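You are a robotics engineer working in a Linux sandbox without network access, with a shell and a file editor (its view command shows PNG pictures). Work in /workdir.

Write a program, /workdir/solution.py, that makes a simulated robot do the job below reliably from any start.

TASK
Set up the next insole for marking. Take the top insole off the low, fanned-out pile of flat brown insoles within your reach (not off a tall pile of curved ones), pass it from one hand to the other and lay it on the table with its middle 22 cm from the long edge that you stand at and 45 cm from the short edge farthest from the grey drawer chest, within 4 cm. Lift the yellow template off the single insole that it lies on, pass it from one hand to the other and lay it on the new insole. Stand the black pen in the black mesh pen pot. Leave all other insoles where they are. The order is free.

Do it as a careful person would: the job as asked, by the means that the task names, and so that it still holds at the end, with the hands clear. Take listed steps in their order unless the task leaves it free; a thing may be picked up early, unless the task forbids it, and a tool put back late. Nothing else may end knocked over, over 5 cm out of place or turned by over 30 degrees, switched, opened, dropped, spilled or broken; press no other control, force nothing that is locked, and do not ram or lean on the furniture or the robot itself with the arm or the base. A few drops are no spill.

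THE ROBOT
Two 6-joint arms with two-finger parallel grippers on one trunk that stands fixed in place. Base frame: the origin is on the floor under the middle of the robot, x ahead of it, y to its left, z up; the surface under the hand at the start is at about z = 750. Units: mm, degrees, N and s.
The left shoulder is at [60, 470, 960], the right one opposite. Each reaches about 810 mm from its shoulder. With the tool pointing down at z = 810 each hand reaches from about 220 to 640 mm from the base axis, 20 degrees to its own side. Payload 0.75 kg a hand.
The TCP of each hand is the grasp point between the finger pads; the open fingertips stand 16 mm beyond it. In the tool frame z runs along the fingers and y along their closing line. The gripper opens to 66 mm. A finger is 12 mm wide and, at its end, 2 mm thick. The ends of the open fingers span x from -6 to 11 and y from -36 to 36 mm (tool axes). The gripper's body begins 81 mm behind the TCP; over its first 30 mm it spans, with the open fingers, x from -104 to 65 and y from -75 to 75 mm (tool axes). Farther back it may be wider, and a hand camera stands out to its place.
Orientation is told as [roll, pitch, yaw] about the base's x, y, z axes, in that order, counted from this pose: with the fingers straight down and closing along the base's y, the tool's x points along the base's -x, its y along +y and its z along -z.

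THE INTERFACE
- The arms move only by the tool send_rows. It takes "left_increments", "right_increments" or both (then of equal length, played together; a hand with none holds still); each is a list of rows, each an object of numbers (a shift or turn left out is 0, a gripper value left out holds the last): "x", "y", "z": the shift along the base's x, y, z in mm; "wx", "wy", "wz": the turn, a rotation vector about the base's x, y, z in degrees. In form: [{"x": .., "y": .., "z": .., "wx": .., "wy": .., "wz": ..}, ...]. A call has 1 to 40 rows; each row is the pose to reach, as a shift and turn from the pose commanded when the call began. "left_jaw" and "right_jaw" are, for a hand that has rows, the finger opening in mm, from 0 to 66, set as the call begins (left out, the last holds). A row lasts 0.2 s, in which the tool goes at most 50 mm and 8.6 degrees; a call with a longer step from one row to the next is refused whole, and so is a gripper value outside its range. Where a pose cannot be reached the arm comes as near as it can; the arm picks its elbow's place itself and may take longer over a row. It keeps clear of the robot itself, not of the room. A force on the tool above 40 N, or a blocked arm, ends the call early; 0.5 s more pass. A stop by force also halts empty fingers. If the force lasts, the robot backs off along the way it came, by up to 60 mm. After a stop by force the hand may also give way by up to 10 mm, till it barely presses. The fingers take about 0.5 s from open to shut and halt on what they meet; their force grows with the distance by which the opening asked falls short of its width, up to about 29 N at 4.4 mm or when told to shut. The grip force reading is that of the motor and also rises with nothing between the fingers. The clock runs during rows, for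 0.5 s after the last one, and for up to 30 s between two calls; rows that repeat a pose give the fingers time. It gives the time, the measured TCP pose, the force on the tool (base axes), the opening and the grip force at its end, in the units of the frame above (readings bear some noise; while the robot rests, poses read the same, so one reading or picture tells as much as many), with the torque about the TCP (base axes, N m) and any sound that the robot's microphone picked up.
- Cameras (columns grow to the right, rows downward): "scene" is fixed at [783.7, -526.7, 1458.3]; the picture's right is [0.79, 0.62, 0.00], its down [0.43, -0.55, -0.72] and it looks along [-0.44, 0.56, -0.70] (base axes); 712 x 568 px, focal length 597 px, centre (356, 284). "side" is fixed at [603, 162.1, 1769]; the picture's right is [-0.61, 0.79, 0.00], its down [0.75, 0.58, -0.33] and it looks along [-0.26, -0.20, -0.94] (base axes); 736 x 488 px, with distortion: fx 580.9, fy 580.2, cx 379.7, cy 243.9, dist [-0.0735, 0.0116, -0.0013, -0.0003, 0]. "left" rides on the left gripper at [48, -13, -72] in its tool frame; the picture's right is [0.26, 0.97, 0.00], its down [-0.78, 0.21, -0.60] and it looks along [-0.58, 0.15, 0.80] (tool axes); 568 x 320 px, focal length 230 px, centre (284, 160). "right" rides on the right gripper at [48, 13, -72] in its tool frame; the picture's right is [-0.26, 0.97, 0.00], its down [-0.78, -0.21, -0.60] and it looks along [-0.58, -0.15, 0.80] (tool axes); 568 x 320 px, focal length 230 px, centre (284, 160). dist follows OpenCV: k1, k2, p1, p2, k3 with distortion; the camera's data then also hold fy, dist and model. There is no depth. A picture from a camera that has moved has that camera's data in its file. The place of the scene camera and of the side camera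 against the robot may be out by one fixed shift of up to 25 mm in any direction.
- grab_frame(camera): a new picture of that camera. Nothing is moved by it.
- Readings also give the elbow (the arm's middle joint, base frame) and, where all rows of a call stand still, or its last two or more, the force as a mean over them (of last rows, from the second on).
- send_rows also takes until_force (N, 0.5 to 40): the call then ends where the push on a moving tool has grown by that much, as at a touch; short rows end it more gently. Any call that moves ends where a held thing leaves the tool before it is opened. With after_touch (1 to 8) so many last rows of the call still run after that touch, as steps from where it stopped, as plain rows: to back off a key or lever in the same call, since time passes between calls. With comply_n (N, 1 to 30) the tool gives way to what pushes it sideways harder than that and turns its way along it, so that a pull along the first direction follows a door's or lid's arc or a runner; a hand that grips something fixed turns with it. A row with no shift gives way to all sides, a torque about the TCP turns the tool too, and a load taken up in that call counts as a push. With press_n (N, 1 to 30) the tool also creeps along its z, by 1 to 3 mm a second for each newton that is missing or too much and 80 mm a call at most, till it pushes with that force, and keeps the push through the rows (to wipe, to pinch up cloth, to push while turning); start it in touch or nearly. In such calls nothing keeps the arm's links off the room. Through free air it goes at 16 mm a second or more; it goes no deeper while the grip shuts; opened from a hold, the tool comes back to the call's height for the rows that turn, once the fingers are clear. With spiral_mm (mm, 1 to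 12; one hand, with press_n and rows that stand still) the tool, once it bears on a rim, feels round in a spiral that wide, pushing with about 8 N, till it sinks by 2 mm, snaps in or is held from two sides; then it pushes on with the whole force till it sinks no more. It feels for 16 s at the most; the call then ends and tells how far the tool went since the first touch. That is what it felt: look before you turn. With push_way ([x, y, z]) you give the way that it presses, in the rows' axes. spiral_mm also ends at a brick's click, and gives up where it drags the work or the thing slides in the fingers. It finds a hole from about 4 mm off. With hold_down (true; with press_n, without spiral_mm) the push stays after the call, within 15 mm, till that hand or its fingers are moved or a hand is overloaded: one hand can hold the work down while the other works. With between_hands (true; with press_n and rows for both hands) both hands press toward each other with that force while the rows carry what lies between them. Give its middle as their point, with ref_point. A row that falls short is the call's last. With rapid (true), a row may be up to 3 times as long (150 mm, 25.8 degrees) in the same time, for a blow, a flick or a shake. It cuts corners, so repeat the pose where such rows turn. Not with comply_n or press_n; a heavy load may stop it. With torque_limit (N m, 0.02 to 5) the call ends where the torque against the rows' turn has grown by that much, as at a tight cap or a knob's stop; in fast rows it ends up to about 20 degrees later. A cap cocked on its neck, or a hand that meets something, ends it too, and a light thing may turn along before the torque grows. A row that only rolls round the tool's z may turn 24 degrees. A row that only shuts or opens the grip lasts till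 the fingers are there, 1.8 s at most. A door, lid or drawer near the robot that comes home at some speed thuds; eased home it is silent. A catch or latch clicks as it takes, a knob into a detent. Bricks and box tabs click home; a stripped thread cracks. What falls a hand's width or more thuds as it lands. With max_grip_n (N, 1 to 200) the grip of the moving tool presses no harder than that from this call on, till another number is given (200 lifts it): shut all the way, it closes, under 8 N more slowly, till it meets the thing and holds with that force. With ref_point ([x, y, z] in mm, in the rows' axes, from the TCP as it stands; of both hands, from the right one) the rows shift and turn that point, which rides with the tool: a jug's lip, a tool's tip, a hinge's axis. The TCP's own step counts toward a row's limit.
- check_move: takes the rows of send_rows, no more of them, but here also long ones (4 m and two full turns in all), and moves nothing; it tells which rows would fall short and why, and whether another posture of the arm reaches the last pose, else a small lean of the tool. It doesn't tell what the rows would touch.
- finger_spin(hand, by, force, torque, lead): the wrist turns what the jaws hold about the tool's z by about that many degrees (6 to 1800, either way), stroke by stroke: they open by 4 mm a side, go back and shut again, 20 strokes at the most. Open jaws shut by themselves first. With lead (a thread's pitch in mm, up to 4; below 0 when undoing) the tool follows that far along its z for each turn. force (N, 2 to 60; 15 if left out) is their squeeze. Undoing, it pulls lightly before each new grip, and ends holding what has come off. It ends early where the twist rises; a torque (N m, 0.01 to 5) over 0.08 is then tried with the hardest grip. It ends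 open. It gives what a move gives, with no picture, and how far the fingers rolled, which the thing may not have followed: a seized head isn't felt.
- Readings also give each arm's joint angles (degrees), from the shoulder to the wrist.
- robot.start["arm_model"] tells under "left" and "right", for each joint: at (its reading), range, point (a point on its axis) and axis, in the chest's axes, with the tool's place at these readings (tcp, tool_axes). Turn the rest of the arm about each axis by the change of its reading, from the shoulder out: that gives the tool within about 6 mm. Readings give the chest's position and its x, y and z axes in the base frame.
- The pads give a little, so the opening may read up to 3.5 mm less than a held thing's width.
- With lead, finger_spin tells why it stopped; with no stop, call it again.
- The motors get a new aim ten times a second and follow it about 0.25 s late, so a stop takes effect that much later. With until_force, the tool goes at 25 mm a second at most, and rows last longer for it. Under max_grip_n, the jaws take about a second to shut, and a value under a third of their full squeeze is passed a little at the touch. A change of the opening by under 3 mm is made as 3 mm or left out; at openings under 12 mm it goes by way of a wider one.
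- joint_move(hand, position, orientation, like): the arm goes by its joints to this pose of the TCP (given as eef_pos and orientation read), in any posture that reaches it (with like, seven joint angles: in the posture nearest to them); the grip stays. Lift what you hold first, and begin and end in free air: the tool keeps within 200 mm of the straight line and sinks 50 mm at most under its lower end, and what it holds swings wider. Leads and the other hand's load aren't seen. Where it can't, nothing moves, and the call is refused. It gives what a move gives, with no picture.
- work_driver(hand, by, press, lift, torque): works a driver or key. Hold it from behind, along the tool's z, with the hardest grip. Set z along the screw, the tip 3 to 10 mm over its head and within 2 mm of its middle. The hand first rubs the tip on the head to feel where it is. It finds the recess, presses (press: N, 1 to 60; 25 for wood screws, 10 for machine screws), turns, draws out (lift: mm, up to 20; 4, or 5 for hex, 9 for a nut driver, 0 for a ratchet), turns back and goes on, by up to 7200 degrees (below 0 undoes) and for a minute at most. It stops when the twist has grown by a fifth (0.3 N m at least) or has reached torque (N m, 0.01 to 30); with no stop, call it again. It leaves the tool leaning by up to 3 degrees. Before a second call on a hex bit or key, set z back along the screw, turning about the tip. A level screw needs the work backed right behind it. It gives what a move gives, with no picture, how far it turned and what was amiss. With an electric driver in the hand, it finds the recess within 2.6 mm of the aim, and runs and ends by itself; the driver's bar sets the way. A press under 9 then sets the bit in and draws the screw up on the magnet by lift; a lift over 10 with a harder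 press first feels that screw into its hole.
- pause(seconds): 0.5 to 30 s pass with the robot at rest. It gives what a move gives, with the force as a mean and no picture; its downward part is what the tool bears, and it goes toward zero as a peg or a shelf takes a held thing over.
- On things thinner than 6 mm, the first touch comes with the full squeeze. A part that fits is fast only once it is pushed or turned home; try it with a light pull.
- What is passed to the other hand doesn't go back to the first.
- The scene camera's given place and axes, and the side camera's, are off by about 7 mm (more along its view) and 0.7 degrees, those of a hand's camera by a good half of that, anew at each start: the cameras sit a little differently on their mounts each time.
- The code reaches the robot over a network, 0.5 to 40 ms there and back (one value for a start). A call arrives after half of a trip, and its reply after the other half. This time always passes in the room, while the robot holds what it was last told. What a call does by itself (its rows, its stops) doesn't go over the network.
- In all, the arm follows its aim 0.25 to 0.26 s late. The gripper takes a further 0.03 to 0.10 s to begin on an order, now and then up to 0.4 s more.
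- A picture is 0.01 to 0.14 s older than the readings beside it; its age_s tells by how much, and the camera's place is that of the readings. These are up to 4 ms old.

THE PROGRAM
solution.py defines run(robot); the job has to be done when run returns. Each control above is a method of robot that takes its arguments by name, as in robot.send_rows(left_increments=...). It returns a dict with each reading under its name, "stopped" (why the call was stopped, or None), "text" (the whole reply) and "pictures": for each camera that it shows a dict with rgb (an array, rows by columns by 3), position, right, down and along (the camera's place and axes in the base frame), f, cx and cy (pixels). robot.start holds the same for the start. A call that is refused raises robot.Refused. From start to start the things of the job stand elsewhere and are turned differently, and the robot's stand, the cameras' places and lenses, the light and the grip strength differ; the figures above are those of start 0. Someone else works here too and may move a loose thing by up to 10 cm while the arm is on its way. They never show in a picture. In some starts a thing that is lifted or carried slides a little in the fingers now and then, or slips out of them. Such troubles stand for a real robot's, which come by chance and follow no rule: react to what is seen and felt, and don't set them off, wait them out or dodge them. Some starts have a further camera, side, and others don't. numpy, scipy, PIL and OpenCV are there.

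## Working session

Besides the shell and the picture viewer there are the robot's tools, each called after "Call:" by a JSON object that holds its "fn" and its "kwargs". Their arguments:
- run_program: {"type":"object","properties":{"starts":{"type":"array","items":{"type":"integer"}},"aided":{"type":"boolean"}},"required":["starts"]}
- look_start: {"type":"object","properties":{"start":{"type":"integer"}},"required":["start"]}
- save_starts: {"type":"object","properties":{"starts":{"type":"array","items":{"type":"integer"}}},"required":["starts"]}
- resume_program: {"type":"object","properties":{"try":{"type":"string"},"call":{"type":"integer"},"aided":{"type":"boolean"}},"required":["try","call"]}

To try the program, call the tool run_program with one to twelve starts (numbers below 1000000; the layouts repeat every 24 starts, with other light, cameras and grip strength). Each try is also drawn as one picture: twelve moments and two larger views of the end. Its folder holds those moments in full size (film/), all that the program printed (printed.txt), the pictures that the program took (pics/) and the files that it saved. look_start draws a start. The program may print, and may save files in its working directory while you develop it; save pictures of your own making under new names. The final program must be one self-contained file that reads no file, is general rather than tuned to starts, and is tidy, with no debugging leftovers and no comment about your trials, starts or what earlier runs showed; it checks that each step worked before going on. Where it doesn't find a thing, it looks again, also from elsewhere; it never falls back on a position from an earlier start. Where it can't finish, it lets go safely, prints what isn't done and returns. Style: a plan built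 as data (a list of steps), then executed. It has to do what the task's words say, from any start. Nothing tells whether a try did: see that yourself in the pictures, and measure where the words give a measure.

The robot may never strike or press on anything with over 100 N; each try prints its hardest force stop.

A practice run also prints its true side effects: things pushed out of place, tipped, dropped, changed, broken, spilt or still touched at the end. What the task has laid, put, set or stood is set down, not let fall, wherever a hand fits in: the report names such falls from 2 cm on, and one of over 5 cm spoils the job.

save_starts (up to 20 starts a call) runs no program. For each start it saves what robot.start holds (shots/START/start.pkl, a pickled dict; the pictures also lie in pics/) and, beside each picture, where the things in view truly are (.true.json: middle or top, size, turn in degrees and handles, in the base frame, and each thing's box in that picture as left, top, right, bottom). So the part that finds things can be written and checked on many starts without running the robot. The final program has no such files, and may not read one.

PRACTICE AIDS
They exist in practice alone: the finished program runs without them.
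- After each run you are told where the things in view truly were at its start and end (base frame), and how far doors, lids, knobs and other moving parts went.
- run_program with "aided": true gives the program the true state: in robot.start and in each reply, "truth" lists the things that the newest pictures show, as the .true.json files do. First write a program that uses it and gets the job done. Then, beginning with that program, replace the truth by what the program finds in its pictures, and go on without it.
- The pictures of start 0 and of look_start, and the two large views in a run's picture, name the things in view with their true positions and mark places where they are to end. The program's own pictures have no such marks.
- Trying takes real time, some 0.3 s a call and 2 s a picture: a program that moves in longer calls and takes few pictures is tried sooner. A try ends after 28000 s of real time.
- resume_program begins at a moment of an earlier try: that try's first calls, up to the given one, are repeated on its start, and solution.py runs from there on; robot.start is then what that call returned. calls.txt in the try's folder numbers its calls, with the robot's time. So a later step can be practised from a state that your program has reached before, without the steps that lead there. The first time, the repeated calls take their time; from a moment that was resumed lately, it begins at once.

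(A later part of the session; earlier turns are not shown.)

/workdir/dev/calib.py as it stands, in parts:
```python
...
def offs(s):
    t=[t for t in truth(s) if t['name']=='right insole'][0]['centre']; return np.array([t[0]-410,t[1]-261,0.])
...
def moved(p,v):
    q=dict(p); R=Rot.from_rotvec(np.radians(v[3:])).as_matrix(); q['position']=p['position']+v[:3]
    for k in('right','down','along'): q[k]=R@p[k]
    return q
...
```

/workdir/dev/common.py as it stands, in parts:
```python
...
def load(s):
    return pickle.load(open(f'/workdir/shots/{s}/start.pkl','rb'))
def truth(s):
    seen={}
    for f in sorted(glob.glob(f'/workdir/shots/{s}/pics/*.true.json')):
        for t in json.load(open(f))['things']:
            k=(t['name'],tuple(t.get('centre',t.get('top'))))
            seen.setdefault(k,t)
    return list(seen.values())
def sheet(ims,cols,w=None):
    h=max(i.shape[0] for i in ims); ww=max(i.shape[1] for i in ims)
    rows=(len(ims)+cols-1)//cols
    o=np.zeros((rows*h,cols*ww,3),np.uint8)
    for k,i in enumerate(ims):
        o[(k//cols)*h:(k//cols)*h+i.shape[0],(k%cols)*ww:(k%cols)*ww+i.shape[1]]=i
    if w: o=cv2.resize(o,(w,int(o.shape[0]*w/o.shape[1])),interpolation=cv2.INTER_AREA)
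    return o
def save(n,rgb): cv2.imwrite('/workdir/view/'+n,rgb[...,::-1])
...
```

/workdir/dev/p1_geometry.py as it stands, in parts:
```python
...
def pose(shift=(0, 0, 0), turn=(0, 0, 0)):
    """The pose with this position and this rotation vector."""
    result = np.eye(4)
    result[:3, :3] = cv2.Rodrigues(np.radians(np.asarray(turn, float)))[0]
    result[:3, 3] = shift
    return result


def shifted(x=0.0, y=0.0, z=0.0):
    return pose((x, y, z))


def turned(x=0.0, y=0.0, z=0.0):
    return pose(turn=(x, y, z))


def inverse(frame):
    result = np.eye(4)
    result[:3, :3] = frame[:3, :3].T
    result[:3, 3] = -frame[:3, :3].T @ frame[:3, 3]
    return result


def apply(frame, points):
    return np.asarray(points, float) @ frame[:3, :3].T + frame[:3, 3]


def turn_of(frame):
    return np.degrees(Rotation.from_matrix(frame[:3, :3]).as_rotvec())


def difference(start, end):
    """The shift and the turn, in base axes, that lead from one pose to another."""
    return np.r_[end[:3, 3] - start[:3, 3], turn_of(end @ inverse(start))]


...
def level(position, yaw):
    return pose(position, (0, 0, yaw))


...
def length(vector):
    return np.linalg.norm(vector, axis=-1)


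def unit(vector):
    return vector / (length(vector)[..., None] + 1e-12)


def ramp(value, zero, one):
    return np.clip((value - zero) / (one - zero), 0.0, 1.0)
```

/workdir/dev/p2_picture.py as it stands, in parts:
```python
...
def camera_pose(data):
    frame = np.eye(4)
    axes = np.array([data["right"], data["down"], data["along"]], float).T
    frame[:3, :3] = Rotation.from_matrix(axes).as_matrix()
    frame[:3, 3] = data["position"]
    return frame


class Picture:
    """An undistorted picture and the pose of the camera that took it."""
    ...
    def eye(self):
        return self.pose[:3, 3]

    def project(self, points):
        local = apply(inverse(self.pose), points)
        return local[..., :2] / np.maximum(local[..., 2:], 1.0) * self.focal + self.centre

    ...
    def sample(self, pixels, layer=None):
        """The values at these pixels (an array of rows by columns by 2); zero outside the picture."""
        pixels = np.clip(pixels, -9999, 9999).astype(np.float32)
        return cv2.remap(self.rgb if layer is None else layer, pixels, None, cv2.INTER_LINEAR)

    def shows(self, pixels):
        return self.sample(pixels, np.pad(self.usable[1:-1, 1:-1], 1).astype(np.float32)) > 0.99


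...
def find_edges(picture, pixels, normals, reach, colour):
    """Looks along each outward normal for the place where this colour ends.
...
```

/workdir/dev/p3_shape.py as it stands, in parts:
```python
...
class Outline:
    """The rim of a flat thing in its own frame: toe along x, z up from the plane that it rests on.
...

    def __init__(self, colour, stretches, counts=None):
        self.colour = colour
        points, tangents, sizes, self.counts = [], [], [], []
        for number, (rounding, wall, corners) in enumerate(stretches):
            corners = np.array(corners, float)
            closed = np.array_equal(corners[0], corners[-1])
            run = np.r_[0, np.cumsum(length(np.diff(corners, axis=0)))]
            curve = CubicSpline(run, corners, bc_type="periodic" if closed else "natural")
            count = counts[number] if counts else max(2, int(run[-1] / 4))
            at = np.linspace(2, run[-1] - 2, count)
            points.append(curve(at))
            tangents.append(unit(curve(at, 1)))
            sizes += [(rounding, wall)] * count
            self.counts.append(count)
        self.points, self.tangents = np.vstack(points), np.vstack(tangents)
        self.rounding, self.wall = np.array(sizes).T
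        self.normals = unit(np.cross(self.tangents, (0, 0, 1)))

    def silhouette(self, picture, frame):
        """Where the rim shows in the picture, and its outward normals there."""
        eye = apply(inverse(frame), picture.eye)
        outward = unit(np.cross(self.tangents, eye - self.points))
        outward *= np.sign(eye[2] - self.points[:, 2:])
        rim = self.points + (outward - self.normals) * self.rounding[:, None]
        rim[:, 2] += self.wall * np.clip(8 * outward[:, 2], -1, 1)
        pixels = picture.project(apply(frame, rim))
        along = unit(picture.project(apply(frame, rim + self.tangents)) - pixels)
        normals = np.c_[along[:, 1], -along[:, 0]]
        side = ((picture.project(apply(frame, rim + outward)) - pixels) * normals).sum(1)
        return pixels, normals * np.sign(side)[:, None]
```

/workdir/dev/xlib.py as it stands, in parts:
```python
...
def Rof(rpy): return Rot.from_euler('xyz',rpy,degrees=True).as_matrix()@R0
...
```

```bash
cd /workdir/dev; cat >> p2_picture.py <<'E'


def find_ridges(picture, pixels, across, along, reach):
    """Looks for the middle of a light band; across and along are the pixels that one mm makes at each place.

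    Gives the distances in mm and, from 0 to 1, how clear each band is."""
    spacing, side = 0.25, 12
    half = int(reach / spacing)
    steps = np.arange(-half - side, half + side + 1) * spacing
    path = pixels[:, None] + across[:, None] * steps[:, None]
    light = sum(np.log(picture.sample(path + along[:, None] * k).sum(-1) + 12) for k in (-3, -1, 1, 3)) / 4
    light = ndimage.gaussian_filter1d(light, 0.7 / spacing, axis=1)
    height = light[:, side:-side] - (light[:, :-2 * side] + light[:, 2 * side:]) / 2
    rows = np.arange(len(pixels))
    best = (height * np.exp(-0.5 * (steps[side:-side] / (reach + 1)) ** 2)).argmax(1)
    inside = (best > 0) & (best < 2 * half) & picture.shows(path).all(1)
    return steps[side:-side][best], ramp(height[rows, best], 0.01, 0.08) * inside


def adjusted(picture, frame, guess, spread, points, normals, gaps, weights):
    """One least-squares step that moves a thing's points onto the edges found for them.

    spread tells how far (three shifts, three turns) the pose may be from the guess."""
    seen = picture.project(apply(frame, points))
    slopes = np.array([((picture.project(apply(moved(frame, step), points)) - seen) * normals).sum(1)
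                       for step in 0.01 * np.eye(6)]).T / 0.01
    pull = np.asarray(spread, float) ** -2
    system = (slopes.T * weights) @ slopes + np.diag(pull)
    return moved(frame, np.linalg.solve(system, slopes.T @ (gaps * weights) + pull * difference(frame, guess)))


def trust(gaps, reach):
    """Weights that let far edges count little."""
    return 1 / (1 + (gaps / max(0.6, reach / 2.5)) ** 2) ** 2 / max(0.7, reach / 2) ** 2
E
python3 - <<'E'
s=open('/workdir/dev/p3_shape.py').read()
s=s.replace('''    def __init__(self, colour, stretches, counts=None):
        self.colour = colour
''','''    def __init__(self, colour, stretches, band=None, counts=None):
        self.colour, self.band = colour, band
''')
s=s.replace('''        """Where the rim shows in the picture, and its outward normals there."""''','''        """The points of the rim that form its edge in the picture, their pixels, and the outward normals there."""''')
s=s.replace('''        return pixels, normals * np.sign(side)[:, None]
''','''        return rim, pixels, normals * np.sign(side)[:, None]

    def measure(self, picture, frame, reach):
        """The rim's points, their normals in the picture, the gaps to the edges found, and how clear these are.

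        Where the rim lies on something of its own colour, the light band along it stands in for its edge."""
        points, pixels, normals = self.silhouette(picture, frame)
        gaps, clarity = find_edges(picture, pixels, normals, reach, self.colour)
        if self.band is not None and reach <= 3:
            band = self.points - self.normals * self.band[0] + (0, 0, self.band[1])
            middle, across, along = (picture.project(apply(frame, band + k)) for k in (0, self.normals, self.tangents))
            across, along = across - middle, along - middle
            offsets, light = find_ridges(picture, middle, across, along, reach)
            backed = self.colour(picture.sample(pixels[:, None] + 4 * normals[:, None]))[:, 0] > 0.5
            use = backed & (clarity < 0.3)
            points[use], clarity[use] = band[use], 0.6 * light[use]
            gaps[use] = (offsets * (across * normals).sum(1))[use]
        return points, normals, gaps, clarity

    def fit(self, picture, guess, spread, reaches=(12, 8, 5, 3, 3, 2, 2), start=None):
        """The pose that the picture shows, and the share of the rim in view that bears it out."""
        frame = guess if start is None else start
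        for reach in reaches:
            points, normals, gaps, clarity = self.measure(picture, frame, reach)
            frame = adjusted(picture, frame, guess, spread, points, normals, gaps, clarity * trust(gaps, reach))
        points, _, gaps, clarity = self.measure(picture, frame, 2)
        shown = picture.shows(picture.project(apply(frame, points))[None])
        return frame, ((clarity > 0.2) & (np.abs(gaps) < 1.2)).sum() / max(shown.sum(), 0.4 * len(points))
''')
open('/workdir/dev/p3_shape.py','w').write(s)
E
cat > p3b_models.py <<'E'


INSOLE_RIM = [
    (126.4, 3.7), (122.0, 19.9), (109.0, 32.5), (90.2, 41.7), (66.5, 45.2), (41.5, 42.8), (21.4, 36.4), (4.0, 28.1),
    (-13.5, 24.5), (-31.0, 24.9), (-53.5, 27.6), (-76.0, 30.2), (-93.6, 29.5), (-111.1, 23.9), (-122.6, 12.6),
    (-126.5, 0.0), (-124.2, -11.4), (-114.6, -23.6), (-98.3, -30.7), (-78.5, -32.8), (-56.0, -32.6), (-31.0, -32.7),
    (-8.5, -34.3), (11.5, -38.5), (31.5, -43.1), (54.0, -45.1), (76.8, -42.4), (97.2, -35.2), (113.5, -24.7),
    (123.7, -11.4), (126.4, 3.7)]


def arch(x):
    """The height of the middle of an insole's edge over the plane that it rests on."""
    return 3.0 + 5.0 * np.sin(np.pi * ramp(x, -127, 35)) ** 2


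INSOLE = Outline(brown, [(2.4, 0.35, [(x, y, arch(x)) for x, y in INSOLE_RIM])], band=(2.2, 2.5))
TEMPLATE = Outline(yellow, [
    (0.8, 0, [(59.7, -37.1, 9.5), (73.5, -37.1, 9.0), (90.0, -32.3, 9.4), (102.5, -25.4, 9.5), (111.8, -14.3, 9.5),
              (114.8, 1.4, 9.4), (110.0, 17.0, 9.1), (100.3, 27.6, 8.9), (91.4, 33.2, 8.2)]),
    (0.8, 0, [(91.1, 33.2, 9.1), (90.5, 43.2, 8.7)]),
    (1.0, 2.8, [(89.9, 44.7, 4.3), (71.0, 49.6, 2.9), (47.7, 50.6, 4.0)]),
    (0.8, 0, [(47.2, 48.9, 8.1), (47.3, 40.2, 8.4)]),
    (0.8, 0, [(46.6, 40.3, 8.3), (29.5, 35.6, 8.2), (10.1, 27.7, 8.8), (-9.4, 21.7, 9.6), (-26.8, 20.0, 10.2),
              (-43.4, 20.5, 10.3)]),
    (0.8, 0, [(-44.0, 20.3, 11.4), (-44.5, 36.5, 11.0)]),
    (1.0, 2.8, [(-45.2, 37.6, 6.8), (-65.0, 37.2, 6.5)]),
    (0.8, 0, [(-65.1, 35.7, 10.3), (-64.9, 21.4, 10.8)]),
    (0.8, 0, [(-65.6, 21.5, 8.5), (-84.7, 21.7, 8.6), (-99.6, 20.2, 7.3), (-110.9, 12.2, 7.0), (-114.0, -1.2, 6.9),
              (-108.2, -13.4, 7.3), (-95.9, -18.8, 7.8), (-79.8, -18.9, 9.0)]),
    (0.8, 0, [(-79.8, -19.9, 8.8), (-79.2, -34.4, 9.4)]),
    (1.0, 2.4, [(-77.9, -35.6, 4.7), (-51.4, -33.9, 4.4)]),
    (0.8, 0, [(-52.6, -32.0, 10.2), (-52.9, -17.7, 10.0)]),
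    (0.8, 0, [(-51.2, -16.9, 10.4), (-28.8, -14.7, 10.4), (-8.6, -15.3, 9.5), (6.7, -18.8, 9.0), (16.4, -23.0, 9.0)]),
    (0.8, 0, [(15.9, -24.2, 7.7), (17.2, -33.6, 8.5)]),
    (1.0, 2.8, [(18.8, -36.8, 3.9), (39.4, -44.9, 3.6), (60.4, -49.6, 3.7)]),
    (0.8, 0, [(59.4, -47.0, 8.7), (58.7, -37.5, 8.5)])])
E
cat > rt.py <<'E'
from common import *
import sys
for f in sorted(glob.glob('/workdir/dev/p[0-9]*.py')): exec(compile(open(f).read(),f,'exec'))
np.set_printoptions(precision=1,suppress=True,linewidth=200)
def draw(p,O,T,k=1.5,reach=2,gamma=.7):
    P,n,d,w=O.measure(p,T,reach); u=p.project(apply(T,P)); im=cv2.resize((255*(p.rgb/255)**gamma).astype(np.uint8),None,fx=k,fy=k)
    for a,b,c in zip(u,d,w):
        if np.abs(a).max()<3000: cv2.circle(im,tuple((((a+.5)*k-.5)*16).astype(int)),16,(0,255,0) if c>.2 and abs(b)<1.2 else (255,0,0),-1,cv2.LINE_AA,4)
    return im
def p6(T): return np.r_[T[:3,3],turn_of(T)]
E
cat > t1.py <<'E'
from rt import *
from calib import offs
ims=[]
for r in ('005_start1','005_start7','005_start16','005_start19'):
    s=int(r.split('start')[1]); log=pickle.load(open(f'/workdir/runs/{r}/log.pkl','rb'))
    for tag,O,T0 in (('pile',INSOLE,shifted(410,261,790)),('tpl',TEMPLATE,pose((316.5,125,759),(0,0,-5))@turned(3,0,0)@shifted(z=-6.5))):
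        T0=shifted(*offs(s))@T0; T=T0
        for t,o,c in log:
            if t==tag and 'pictures' in o:
                p=Picture(list(o['pictures'].values())[0])
                T,q=O.fit(p,T,(10,10,10,3,3,5),(20,12,8,5,3,3,3,2,2))
                P,n,d,w=O.measure(p,T,2); rid=(w>.2)&(P[:,2]>O.points[:,2]+2.49)&(P[:,2]<O.points[:,2]+2.51)
                print(s,tag,difference(T0,T),round(q,2),np.abs(d[w>.2]).mean().round(2),rid.sum(),d[rid].mean().round(2) if rid.any() else '')
                if tag=='pile' and s in(1,16): ims.append(draw(p,O,T,1.35)[::-1,::-1][:,135:620])
save('z.png',sheet(ims,4))
E
python3 t1.py
```

```text
1 pile [-2.1 -7.   2.4  0.3  0.1  0.1] 0.99 0.23 53 0.04
1 pile [-2.1 -5.4  2.2  0.6  0.1  0.3] 0.98 0.31 40 -0.08
1 pile [-2.1 -4.4  2.   1.8  0.2 -0.1] 0.93 0.38 29 -0.34
1 pile [-2.  -4.2  1.3  1.9  0.2 -0.1] 0.96 0.42 26 -0.03
1 tpl [-4.2 -8.2 -1.4 -0.6 -1.   0.1] 0.93 0.33 0 
1 tpl [-3.8 -6.1 -0.8 -0.7 -0.9  0.4] 0.91 0.39 0 
1 tpl [-3.9 -5.1 -0.9 -0.8 -0.8  0.4] 0.89 0.25 0 
7 pile [ 1.4  5.2 -1.8  1.2  1.3 -0.1] 0.97 0.31 53 0.08
7 pile [ 1.6  4.5 -1.4  2.   1.4 -0.2] 0.97 0.27 46 0.0
7 pile [ 1.3  4.1 -1.3  3.   1.2 -0.4] 0.93 0.41 41 -0.28
7 pile [ 2.4  4.1 -0.8  3.6  1.7 -0.7] 0.88 0.52 33 -0.63
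7 tpl [ 0.7  5.5 -2.8  0.7 -0.1 -0.1] 0.94 0.3 0 
7 tpl [ 0.5  4.8 -4.2  1.  -0.4 -0.2] 0.96 0.28 0 
7 tpl [ 0.6  4.2 -4.2  0.9 -0.2 -0.2] 0.88 0.25 0 
16 pile [ 1.1  6.7 -1.5  2.7  0.5 -2.5] 0.97 0.29 53 -0.03
16 pile [ 0.1  5.8 -0.9  3.4  1.2 -2.8] 0.97 0.34 38 -0.05
16 pile [-0.7  5.2 -0.5  4.5  1.3 -3.2] 0.9 0.47 20 -0.77
16 pile [-1.1  4.5 -1.1  4.1  0.9 -3.3] 0.91 0.48 17 -0.9
16 tpl [ 2.9  7.1 -1.5  1.8 -1.1 -2.6] 0.92 0.33 0 
16 tpl [-0.5  5.8 -4.4  2.2 -1.3 -3.1] 0.92 0.34 0 
16 tpl [-1.4  4.6 -4.5  2.1 -1.1 -3.2] 0.9 0.29 0 
19 pile [-6.2 -4.7  1.1  0.   2.  -0.3] 0.83 0.34 55 0.01
19 pile [-3.6 -3.3  1.9 -0.9  1.9 -0.1] 0.78 0.35 54 0.01
19 pile [-2.3 -1.9  2.1 -1.1  1.8 -0. ] 0.75 0.32 54 0.02
19 pile [-2.3 -1.1  2.2 -0.8  1.5  0. ] 0.74 0.38 54 -0.06
19 tpl [-9.2 -2.9 -0.3 -0.1  1.1 -0.1] 0.85 0.34 0 
19 tpl [-6.1 -2.1  0.3 -0.4  0.9  0.1] 0.68 0.39 0 
19 tpl [-4.8 -0.9  0.6 -0.6  0.9  0.2] 0.64 0.42 0 
```

View /workdir/view/z.png

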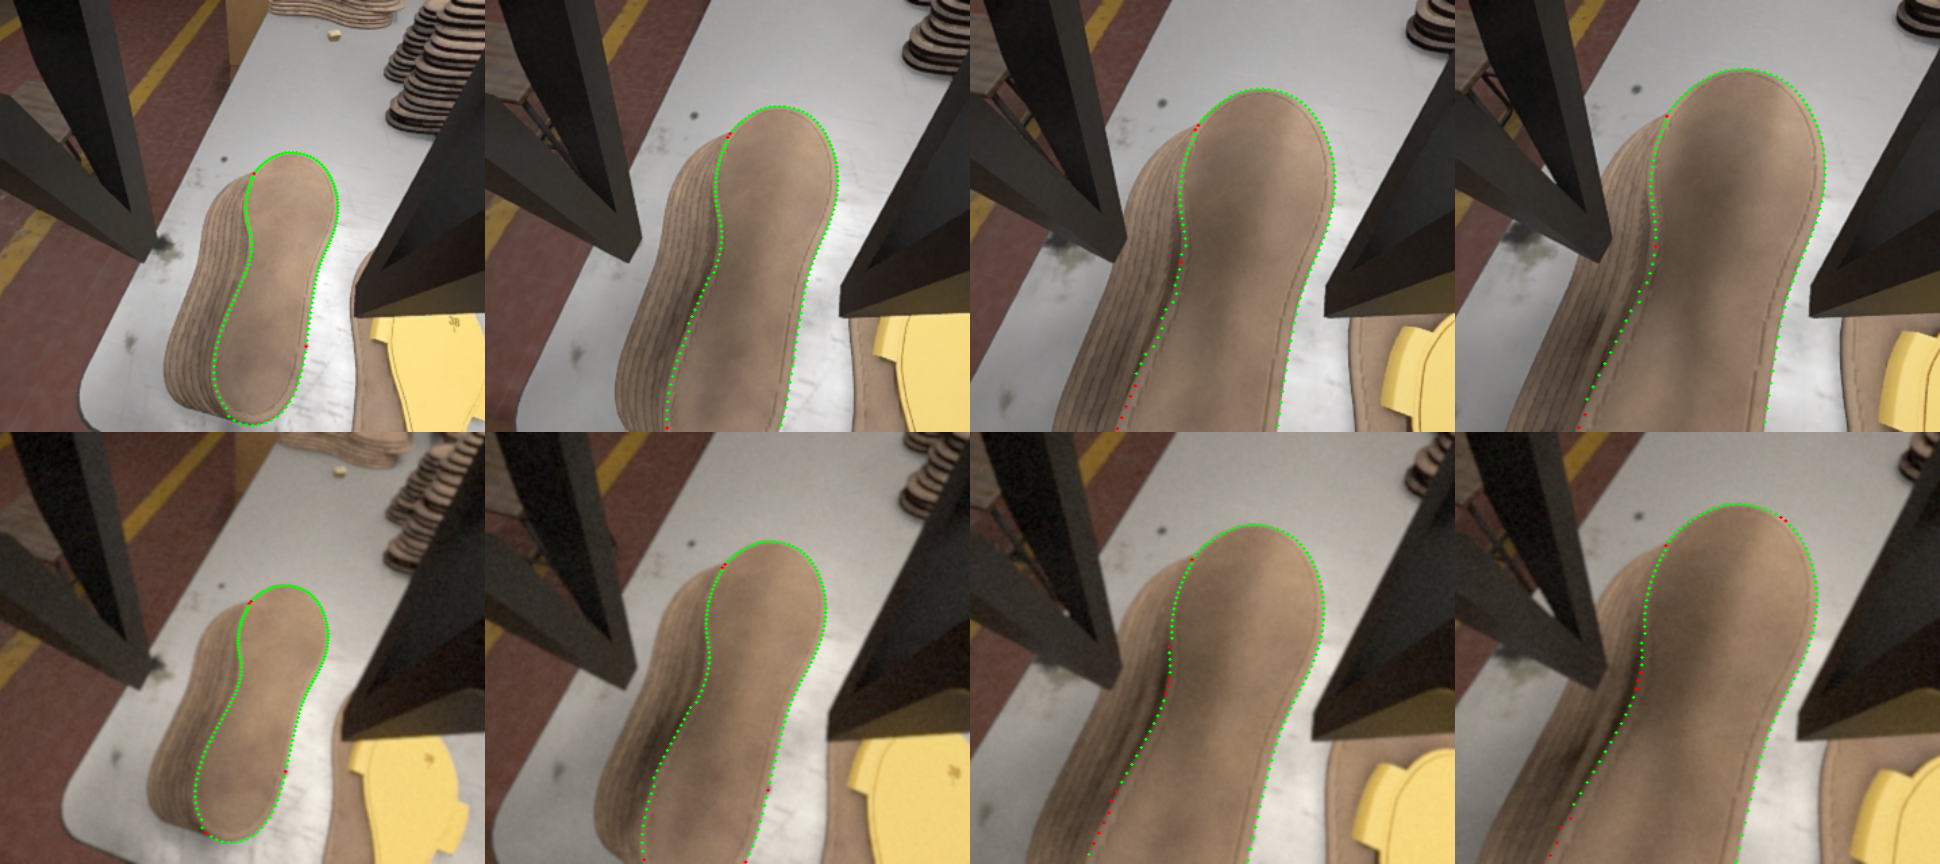

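```bash
cd /workdir/dev; cat > p4_arm.py <<'E'


# ---------------------------------------------------------------- the arms

DOWN = turned(y=180)
UPPER_ARM, FOREARM, HAND, ELBOW_SET = 305.9, 300.0, 199.7, 11.25
JOINT_LIMITS = np.array([(-175, -104, 2, -170, -105, -170), (175, 70, 178, 170, 124, 170)])
FRICTION = np.array([0.25, 0.95, 0.6, 0.4, 0.45, 0.35])
TIP = np.array([4.5, 0.0, 16.0])


class Linkage:
    """The kinematics of one arm."""

    def __init__(self, name):
        self.side = 1 if name == "left" else -1
        self.shoulder = np.array([60.0, 470.0 * self.side, 960.0])

    def forward(self, angles):
        swing, lift, elbow, roll, bend, twist = angles
        return (pose(self.shoulder, (0, 0, -self.side * swing)) @ turned(y=lift + ELBOW_SET) @ shifted(z=UPPER_ARM)
                @ turned(y=elbow - ELBOW_SET) @ pose((0, 0, FOREARM), (0, 0, -self.side * roll)) @ turned(y=bend)
                @ pose((0, 0, HAND), (0, 0, -self.side * twist)))

    def wrist(self, frame):
        return apply(frame, (0, 0, -HAND)) - self.shoulder

    def angles(self, frame, near=np.zeros(6)):
        """The joint angles for a pose of the tool, with the wrist's posture nearest to the given angles."""
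        wrist = self.wrist(frame)
        span = np.clip(length(wrist), 50, UPPER_ARM + FOREARM - 0.01)
        azimuth, slope = np.degrees(np.arctan2([wrist[1], length(wrist[:2])], [wrist[0], wrist[2]]))
        upper, lower = (np.degrees(np.arccos((a * a + span * span - b * b) / (2 * a * span)))
                        for a, b in ((UPPER_ARM, FOREARM), (FOREARM, UPPER_ARM)))
        rest = inverse(turned(z=azimuth) @ turned(y=slope + lower)) @ frame
        options = [np.degrees([np.arctan2(-self.side * k * rest[1, 2], k * rest[0, 2]),
                               k * np.arccos(np.clip(rest[2, 2], -1, 1)),
                               np.arctan2(-self.side * k * rest[2, 1], -k * rest[2, 0])]) for k in (1, -1)]
        return np.r_[-self.side * azimuth, slope - upper - ELBOW_SET, upper + lower + ELBOW_SET,
                     min(options, key=lambda option: abs(option[0] - near[3]))]

    def room(self, frame):
        """By how many mm or degrees this pose stays clear of the arm's limits; below 0 it is out of reach."""
        angles = self.angles(frame)
        return min(598 - length(self.wrist(frame)), (angles - JOINT_LIMITS[0]).min(), (JOINT_LIMITS[1] - angles).min())
E
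cat > t2.py <<'E'
from rt import *
from calib import offs
L,R=Linkage('left'),Linkage('right')
def grip(x,z,lean): return pose((x,0,z),(0,-lean,0))@DOWN@shifted(*-TIP)
for s in range(24):
    o=offs(s); tr={t['name']:t for t in truth(s)}; pot=np.array(tr['pen pot']['centre'])
    P=shifted(*o)@shifted(410,261,790); G=shifted(*o)@level((470,-50,750),15); T=shifted(*o)@level((316,125,752),-5)
    print(s,o[:2],'pot',pot[:2],pot[:2]-G[:2,3],'pile',[round(598-length(L.wrist(P@grip(-13,3,l)))) for l in(-10,0,10)],'tpl',[round(598-length(L.wrist(T@grip(-15,8,l)))) for l in(-10,0,10)],'goal',round(598-length(R.wrist(G@grip(-45,3,45)))),R.angles(G@grip(-45,3,45))[3:])
d=load(0)
from xlib import Rof
for h,A in(('left',L),('right',R)):
    T=np.eye(4);T[:3,:3]=Rof(d[h+'_orientation']);T[:3,3]=d[h+'_eef_pos']; print(A.angles(T),d[h+'_joint angles'],difference(T,A.forward(A.angles(T@turned(20,10,30))))-difference(T,T@turned(20,10,30)))
E
python3 t2.py
```

```text
0 [0. 0.] pot [ 584. -209.] [ 114. -159.] pile [163, 195, 226] tpl [150, 175, 198] goal 164 [-85.1  29.5 118.7]
1 [ 50. -50.] pot [ 554. -266.] [  34. -166.] pile [95, 126, 157] tpl [80, 105, 129] goal 175 [ 83.8 -23.8 -57.3]
2 [0. 0.] pot [ 554. -214.] [  84. -164.] pile [163, 195, 226] tpl [150, 175, 198] goal 164 [-85.1  29.5 118.7]
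3 [0. 0.] pot [ 486. -268.] [  16. -218.] pile [163, 195, 226] tpl [150, 175, 198] goal 164 [-85.1  29.5 118.7]
4 [100.  50.] pot [ 622. -220.] [  52. -220.] pile [91, 126, 161] tpl [113, 144, 174] goal 66 [-58.4  30.3  83. ]
5 [ 50. -50.] pot [ 523. -317.] [   3. -217.] pile [95, 126, 157] tpl [80, 105, 129] goal 175 [ 83.8 -23.8 -57.3]
6 [50.  0.] pot [ 566. -165.] [  46. -115.] pile [119, 152, 184] tpl [117, 144, 170] goal 136 [-80.3  26.6 108.6]
7 [100.   0.] pot [ 637. -217.] [  67. -167.] pile [74, 107, 141] tpl [81, 110, 138] goal 105 [-71.2  24.6  94.9]
8 [  0. -50.] pot [ 590. -311.] [ 120. -211.] pile [137, 167, 196] tpl [110, 133, 155] goal 205 [ 80.1 -27.6 -48. ]
9 [   0. -100.] pot [ 574. -342.] [ 104. -192.] pile [107, 135, 162] tpl [69, 90, 110] goal 245 [ 64.1 -27.2 -34.6]
10 [ 50. -50.] pot [ 454. -283.] [ -66. -183.] pile [95, 126, 157] tpl [80, 105, 129] goal 175 [ 83.8 -23.8 -57.3]
11 [ 100. -100.] pot [ 556. -324.] [ -14. -174.] pile [26, 57, 87] tpl [9, 35, 60] goal 175 [ 73.2 -18.1 -54.2]
12 [100. -50.] pot [ 680. -278.] [ 110. -178.] pile [52, 84, 116] tpl [46, 74, 100] goal 141 [-87.2  20.6 109.1]
13 [0. 0.] pot [ 490. -174.] [  20. -124.] pile [163, 195, 226] tpl [150, 175, 198] goal 164 [-85.1  29.5 118.7]
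14 [150.   0.] pot [ 597. -224.] [ -23. -174.] pile [28, 62, 96] tpl [43, 74, 103] goal 71 [-57.9  24.5  77.5]
15 [150.   0.] pot [ 620. -240.] [   0. -190.] pile [28, 62, 96] tpl [43, 74, 103] goal 71 [-57.9  24.5  77.5]
16 [50.  0.] pot [ 537. -261.] [  17. -211.] pile [119, 152, 184] tpl [117, 144, 170] goal 136 [-80.3  26.6 108.6]
17 [100.  50.] pot [ 604. -214.] [  34. -214.] pile [91, 126, 161] tpl [113, 144, 174] goal 66 [-58.4  30.3  83. ]
18 [150.   0.] pot [ 752. -224.] [ 132. -174.] pile [28, 62, 96] tpl [43, 74, 103] goal 71 [-57.9  24.5  77.5]
19 [150. -50.] pot [ 662. -287.] [  42. -187.] pile [7, 40, 73] tpl [10, 39, 68] goal 105 [-71.7  18.8  89.5]
20 [  0. -50.] pot [ 445. -288.] [ -25. -188.] pile [137, 167, 196] tpl [110, 133, 155] goal 205 [ 80.1 -27.6 -48. ]
21 [100.  50.] pot [ 543. -199.] [ -27. -199.] pile [91, 126, 161] tpl [113, 144, 174] goal 66 [-58.4  30.3  83. ]
22 [0. 0.] pot [ 538. -237.] [  68. -187.] pile [163, 195, 226] tpl [150, 175, 198] goal 164 [-85.1  29.5 118.7]
23 [0. 0.] pot [ 515. -254.] [  45. -204.] pile [163, 195, 226] tpl [150, 175, 198] goal 164 [-85.1  29.5 118.7]
[53.2 23.5 62.5 -0.  94.9 53.1] [53.2, 23.5, 0.0, 62.4, 0.0, 94.9, 53.1] [ 0. -0.  0. -0. -0.  0.]
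[ 49.6   4.5  72.5  -0.  103.6  49.6] [49.6, 4.6, 0.0, 72.4, 0.0, 103.6, 49.5] [-0. -0. -0. -0.  0.  0.]
```

```bash
cd /workdir/dev; cat >> p4_arm.py <<'E'


class Trouble(Exception):
    """A step did not come out as it should."""


def finger_lines(opening):
    """For each finger, the corners of its outline as the hand's camera sees it, in the tool frame."""
    corners = np.array([(14.15, 12.3, -8.5), (9.5, 0.3, 16.45), (-0.4, 0.0, 15.5), (-9.5, 2.5, -9.5)])
    return [(corners + (0, opening / 2, 0)) * (1, side, 1) for side in (1, -1)]


class Arm(Linkage):
    """One arm with its gripper and its camera."""

    def __init__(self, robot, name):
        super().__init__(name)
        self.robot, self.name = robot, name
        self.read(robot.start)
        self.aim = self.joints
        self.told_mount = inverse(self.pose) @ camera_pose(robot.start["pictures"][name])
        self.mount = self.told_mount
        self.calibrated = False

    def read(self, reply):
        self.pose = shifted(*reply[f"{self.name}_eef_pos"]) @ DOWN
        turn = Rotation.from_euler("xyz", reply[f"{self.name}_orientation"], degrees=True).as_matrix()
        self.pose[:3, :3] = turn @ self.pose[:3, :3]
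        self.joints = np.delete(np.array(reply[f"{self.name}_joint angles"], float), 2)
        self.opening = reply[f"{self.name}_opening"]

    def send(self, steps, jaw=None, **options):
        options[f"{self.name}_increments"] = [dict(zip(("x", "y", "z", "wx", "wy", "wz"), map(float, step)))
                                              for step in steps]
        if jaw is not None:
            options[f"{self.name}_jaw"] = float(jaw)
        reply = self.robot.send_rows(**options)
        self.read(reply)
        return reply

    def move(self, target, pace=30.0, jaw=None):
        """Goes straight to a pose, pace mm a row. Each joint is led by as much as its friction holds it back."""
        if self.room(target) < -4:
            raise Trouble(f"the {self.name} hand cannot reach that far")
        start, angles = self.pose, self.angles(self.pose, self.joints)
        lead = np.clip(self.aim - angles, -FRICTION, FRICTION)
        aims, way = [angles + lead], difference(start, target)
        count = int(np.ceil(max(length(way[:3]) / pace, length(way[3:]) / min(5.0, pace / 4), 1)))
        for share in np.arange(1, count + 1) / count:
            wanted = self.angles(moved(start, share * way), angles)
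            turning = np.abs(wanted - angles) > 0.04
            new_lead = np.where(turning, FRICTION * np.sign(wanted - angles), lead)
            if share * count < 1.5:
                aims.append(angles + new_lead)
            angles, lead = np.where(turning, wanted, angles), new_lead
            aims.append(angles + lead)
        self.play([self.forward(aim) for aim in aims], jaw)
        self.aim = aims[-1]

    def play(self, frames, jaw):
        """Sends the way from the first of these commanded poses through the others, and rests at its end."""
        path = frames[:1]
        for frame in frames[1:]:
            start, way = path[-1], difference(path[-1], frame)
            count = int(max(length(way[:3]) / 48, length(way[3:]) / 8)) + 1
            path += [moved(start, way * k / count) for k in range(1, count + 1)]
        path += path[-1:] * 2
        for first in range(0, len(path) - 1, 40):
            reply = self.send([difference(path[first], frame) for frame in path[first + 1:first + 41]], jaw)
            if reply["stopped"]:
                self.aim = self.joints
                raise Trouble(f"the {self.name} arm was stopped: {reply['stopped']}")

    def is_at(self, target, within):
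        error = difference(self.pose, target)
        return length(error[:3]) < within and length(error[3:]) < 0.5 + 0.4 * within

    def settle(self, target, within=1.0, pace=30.0):
        """Goes to a pose and corrects until the readings agree with it."""
        for _ in range(4):
            if not self.is_at(target, within):
                self.move(target, pace)

    def set_jaw(self, opening):
        self.send([np.zeros(6)] * 5, opening)

    def look(self):
        """A picture from the hand's camera, with its true place on the hand and without the fingers."""
        picture = Picture(self.robot.grab_frame(camera=self.name)["pictures"][self.name])
        self.pose = picture.pose @ inverse(self.told_mount)
        if not self.calibrated:
            self.calibrate(picture)
        picture.pose = self.pose @ self.mount
        for back, heel, toe, front in finger_lines(self.opening):
            corners = [heel + 2.9 * (back - heel), heel, toe, toe + 3.4 * (front - toe)]
            hull = cv2.convexHull(picture.project(apply(self.pose, corners)).round().astype(np.int32))
            cv2.fillConvexPoly(picture.usable, hull, 0)
            cv2.polylines(picture.usable, [hull], True, 0, 5)
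        return picture

    def calibrate(self, picture):
        """Finds how the camera sits on the hand from where the dark fingers show against the table."""
        points, tangents = [], []
        for side, corners in zip((-1, 1), finger_lines(self.opening)):
            for start, end, count in zip(corners, corners[1:], (10, 5, 10)):
                points += [start + (end - start) * share for share in np.linspace(0.15, 0.85, count)]
                tangents += [side * unit(end - start)] * count
        points, frame = np.array(points), self.pose
        for reach in (25, 20, 14, 8, 4, 3, 2, 2):
            pixels = picture.project(apply(frame, points))
            along = unit(picture.project(apply(frame, points + tangents)) - pixels)
            normals = np.c_[along[:, 1], -along[:, 0]]
            gaps, clarity = find_edges(picture, pixels, normals, reach, lambda rgb: ramp(rgb.max(-1), 75, 45))
            frame = adjusted(picture, frame, self.pose, (4, 4, 4, 0.25, 0.25, 0.25), points, normals, gaps,
                             clarity * trust(gaps, 2 * reach))
        share = np.mean((clarity > 0.3) & (np.abs(gaps) < 1))
        if share > 0.6:
            self.mount, self.calibrated = inverse(frame) @ picture.pose, share > 0.85
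E
cat > dbg.py <<'E'


# ---- development only
import pickle, time, sys
np.set_printoptions(precision=1, suppress=True, linewidth=220)
_LOG = open("log.txt", "w"); _FITS = []; _ST = {"n": 0, "t": 0, "truth": {}, "pic": 0}
def log(*a):
    print(f"[{_ST['n']} t={_ST['t']:.0f}]", *a, file=_LOG, flush=True)
def p6(T): return np.r_[T[:3, 3], turn_of(T)]
def t6(T): return np.r_[T[:3, 3], turn_of(T @ DOWN)]
class Spy:
    def __init__(s, r):
        s.r, s.start, s.Refused = r, r.start, r.Refused; s.see(r.start)
    def see(s, o):
        _ST["t"] = o.get("t", _ST["t"])
        for t in o.get("truth", []) or []: _ST["truth"][t["name"]] = t
    def __getattr__(s, k):
        def f(**a):
            o = getattr(s.r, k)(**a); _ST["n"] += 1; s.see(o); _ST["last"] = o
            for key in o:
                if "reach" in key or "sound" in key or "slip" in key or (key == "stopped" and o[key]): log("!!", key, o[key])
            if k == "grab_frame":
                _ST["pic"] += 1
                for p in o["pictures"].values(): p["num"] = _ST["n"]
                if "truth" in o: log("  truth", [(t["name"][:7], t["centre"], t["yaw"], t["tilt"]) for t in o["truth"] if t["name"] in _ST.get("watch", ())])
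            return o
        return f
_move = Arm.move; _MOVES = []
def _m(self, target, *a, **k):
    q0 = self.angles(self.pose, self.joints); a0 = q0 + np.clip(self.aim - q0, -FRICTION, FRICTION); d = length(difference(self.pose, target)[:3])
    try: _move(self, target, *a, **k)
    finally:
        _MOVES.append((self.name, q0, a0, self.aim, self.angles(self.pose, self.joints), self.angles(target, self.joints)))
        log(self.name[0], f"move {d:.0f} ->", t6(target), "err", difference(target, self.pose), "F", _ST["last"].get(self.name + "_force"), "op", self.opening)
Arm.move = _m
_jaw = Arm.set_jaw
def _j(self, o, *a, **k):
    p = self.pose; r = _jaw(self, o, *a, **k); log(self.name[0], "jaw", o, "->", self.opening, _ST["last"].get(self.name + "_grasp_force"), "moved", difference(p, self.pose)); return r
Arm.set_jaw = _j
_pinit = Picture.__init__
def _pi(self, data): _pinit(self, data); self.num = data.get("num", 0); self.raw = data
Picture.__init__ = _pi
_fit = Outline.fit
def _f(self, picture, guess, *a, **k):
    T, q = _fit(self, picture, guess, *a, **k); name = "ins" if self is INSOLE else "tpl"
    log("  fit", name, "pic", picture.num, p6(T), "d", difference(guess, T), f"q={q:.2f}")
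    _FITS.append((name, picture.num, picture.raw, picture.pose.copy(), picture.usable, guess, T, q)); return T, q
Outline.fit = _f
_run = run
def run(robot):
    try: _run(Spy(robot))
    finally: pickle.dump((_FITS, _MOVES), open("fits.pkl", "wb")); print("calls", _ST["n"], "pics", _ST["pic"], "t", _ST["t"])
E
cat > x1.py <<'E'

def grip(x, y, z, lean, roll=0.0, yaw=0.0):
    return level((x, y, z), yaw) @ turned(x=roll) @ turned(y=-lean) @ DOWN @ shifted(*-TIP)

def run(robot):
    L, R = Arm(robot, "left"), Arm(robot, "right")
    tr = _ST["truth"]; _ST["watch"] = ("right insole",)
    c = np.array(tr["right insole"]["centre"]); F = shifted(c[0], c[1], 790)
    goal = c[:2] + (60, -311)
    R.move(grip(300, -330, 950, 0))
    L.move(grip(c[0] - 50, c[1] - 60, 960, 0))
    L.look(); log("cal", L.calibrated, difference(L.told_mount, L.mount))
    L.move(F @ grip(-90, 0, 150, 0))
    F, q = INSOLE.fit(L.look(), F, (10, 10, 10, 3, 3, 5), (20, 12, 8, 5, 3, 3, 3, 2, 2))
    G = grip(-14, -4.7, 0.5, -10, 2, 2)
    L.move(F @ shifted(z=45) @ G)
    F, q = INSOLE.fit(L.look(), F, (4, 4, 4, 1, 1, 2))
    for k in range(3):
        L.settle(F @ shifted(z=17) @ G)
        F, q = INSOLE.fit(L.look(), F, (4, 4, 4, 1, 1, 2))
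        if L.is_at(F @ shifted(z=17) @ G, 1.5): break
    L.move(F @ shifted(z=-2) @ G, 5)
    F2, q = INSOLE.fit(L.look(), F, (4, 4, 4, 1, 1, 2)); log("rel", t6(inverse(F2) @ L.pose @ shifted(*TIP)))
    L.set_jaw(0)
    held = inverse(L.pose) @ F
    L.move(shifted(z=25) @ L.pose, 8)
    F, q = INSOLE.fit(L.look(), L.pose @ held, (4, 4, 4, 3, 3, 3)); held = inverse(L.pose) @ F; log("rel", t6(inverse(held) @ shifted(*TIP)))
    robot.grab_frame(camera="scene")
    H = level((goal[0] - 50, goal[1] + 50, 800), 25)
    L.move(level((H[0, 3], H[1, 3], 830), 25) @ inverse(held))
    L.settle(H @ inverse(held), 3)
    F, q = INSOLE.fit(L.look(), L.pose @ held, (4, 4, 4, 3, 3, 3)); held = inverse(L.pose) @ F; log("rel", t6(inverse(held) @ shifted(*TIP)))
    G = grip(-54, -2.5, 1.0, 45, 0, -2)
    R.move(shifted(-40, -60, 60) @ F @ G @ shifted(z=-90))
    R.look(); log("cal", R.calibrated, difference(R.told_mount, R.mount))
    R.move(F @ shifted(z=20) @ G @ shifted(z=-80))
    F, q = INSOLE.fit(R.look(), F, (12, 12, 12, 4, 4, 5), (25, 20, 12, 8, 5, 3, 3, 3, 2, 2))
    for k in range(3):
        R.settle(F @ G @ shifted(z=-25))
        F, q = INSOLE.fit(R.look(), F, (4, 4, 4, 1, 1, 2))
        if R.is_at(F @ G @ shifted(z=-25), 1.5): break
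    R.settle(F @ G, 2, 6)
    F, q = INSOLE.fit(R.look(), F, (4, 4, 4, 1, 1, 2)); log("rel", t6(inverse(F) @ R.pose @ shifted(*TIP)))
    robot.grab_frame(camera="scene")
    R.set_jaw(0); L.set_jaw(66); held = inverse(R.pose) @ F
    L.move(F @ shifted(5, 0, 25) @ inverse(F) @ L.pose, 6)
    L.move(shifted(10, 60, 80) @ L.pose)
    L.move(grip(c[0] - 50, c[1], 960, 0))
    F, q = INSOLE.fit(R.look(), R.pose @ held, (4, 4, 4, 3, 3, 3)); held = inverse(R.pose) @ F; log("rel", t6(inverse(held) @ shifted(*TIP)))
    R.settle(level((*goal, 775), 15) @ inverse(held), 2)
    robot.grab_frame(camera="scene")
    R.move(level((*goal, 747), 15) @ inverse(held), 5)
    F, q = INSOLE.fit(R.look(), R.pose @ held, (4, 4, 4, 3, 3, 3))
    R.set_jaw(66)
    R.move(R.pose @ shifted(z=-30), 6)
    R.move(shifted(z=60) @ R.pose)
    F, q = INSOLE.fit(R.look(), F, (4, 4, 4, 3, 3, 3))
    robot.grab_frame(camera="scene")
E
cat > build.sh <<'E'
#!/bin/bash
cd /workdir/dev
if [ "$1" = final ]; then cat p[0-9]*.py > ../solution.py; else cat p[0-9]*.py $1 dbg.py > ../solution.py; fi
python3 -m py_compile ../solution.py && rm -rf ../__pycache__
E
chmod +x build.sh; ./build.sh x1.py
```

```text
(no output)
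```

Call:
{"fn": "run_program", "kwargs": {"starts": [2], "aided": true}}

```text
start 2: the program crashed; ended at 27 s after 25 calls; force stops 0; side effects: none; picture: runs/006_start2/film.png
truly, at the start (base frame, mm): right insole middle [410.0, 261.0, 796.0], turned 0.0 degrees; table marking spot top [500.0, -20.0, 750.0], turned -90.0 degrees; left marking template middle [315.0, 125.0, 759.0], turned -5.0 degrees; pen middle [324.0, -92.0, 755.0], turned -63.0 degrees; pen pot middle [554.0, -214.0, 799.0], turned -69.0 degrees; left insole middle [351.0, 147.0, 755.0], turned -3.0 degrees; left insole middle [410.0, 264.0, 790.0], turned 0.0 degrees; left insole middle [410.0, 269.0, 784.0], turned 0.0 degrees; left insole middle [410.0, 276.0, 778.0], turned 0.0 degrees; left insole middle [410.0, 283.0, 773.0], turned 0.0 degrees; left insole middle [410.0, 290.0, 767.0], turned 0.0 degrees; left insole middle [410.0, 297.0, 761.0], turned 0.0 degrees; left insole middle [410.0, 304.0, 756.0], turned 0.0 degrees
truly, at the end (base frame, mm): right insole middle [409.0, 255.0, 796.0], turned -3.0 degrees; table marking spot top [500.0, -20.0, 750.0], turned -90.0 degrees; left marking template middle [315.0, 125.0, 759.0], turned -5.0 degrees; pen middle [324.0, -92.0, 755.0], turned -63.0 degrees; pen pot middle [554.0, -214.0, 799.0], turned -69.0 degrees; left insole middle [410.0, 270.0, 790.0], turned -2.0 degrees; left insole middle [410.0, 275.0, 784.0], turned -2.0 degrees; left insole middle [410.0, 283.0, 778.0], turned -2.0 degrees; left insole middle [411.0, 290.0, 773.0], turned -2.0 degrees; left insole middle [411.0, 298.0, 767.0], turned -2.0 degrees; left insole middle [411.0, 305.0, 761.0], turned -2.0 degrees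; left insole middle [411.0, 312.0, 756.0], turned -2.0 degrees; left insole middle [351.0, 147.0, 755.0], turned -3.0 degrees; wedge insole middle [672.0, 29.0, 774.0], turned -98.0 degrees; wedge insole middle [669.0, 30.0, 759.0], turned -97.0 degrees; wedge insole middle [675.0, 26.0, 767.0], turned -95.0 degrees
calls 25 pics 9 t 26.9
Traceback (most recent call last):
  File "solution.py", line 581, in run
    try: _run(Spy(robot))
         ~~~~^^^^^^^^^^^^
  File "solution.py", line 502, in run
    L.move(level((H[0, 3], H[1, 3], 830), 25) @ inverse(held))
    ~~~~~~^^^^^^^^^^^^^^^^^^^^^^^^^^^^^^^^^^^^^^^^^^^^^^^^^^^^
  File "solution.py", line 561, in _m
    try: _move(self, target, *a, **k)
         ~~~~~^^^^^^^^^^^^^^^^^^^^^^^
  File "solution.py", line 398, in move
    raise Trouble(f"the {self.name} hand cannot reach that far")
<run_path>.Trouble: the left hand cannot reach that far
```

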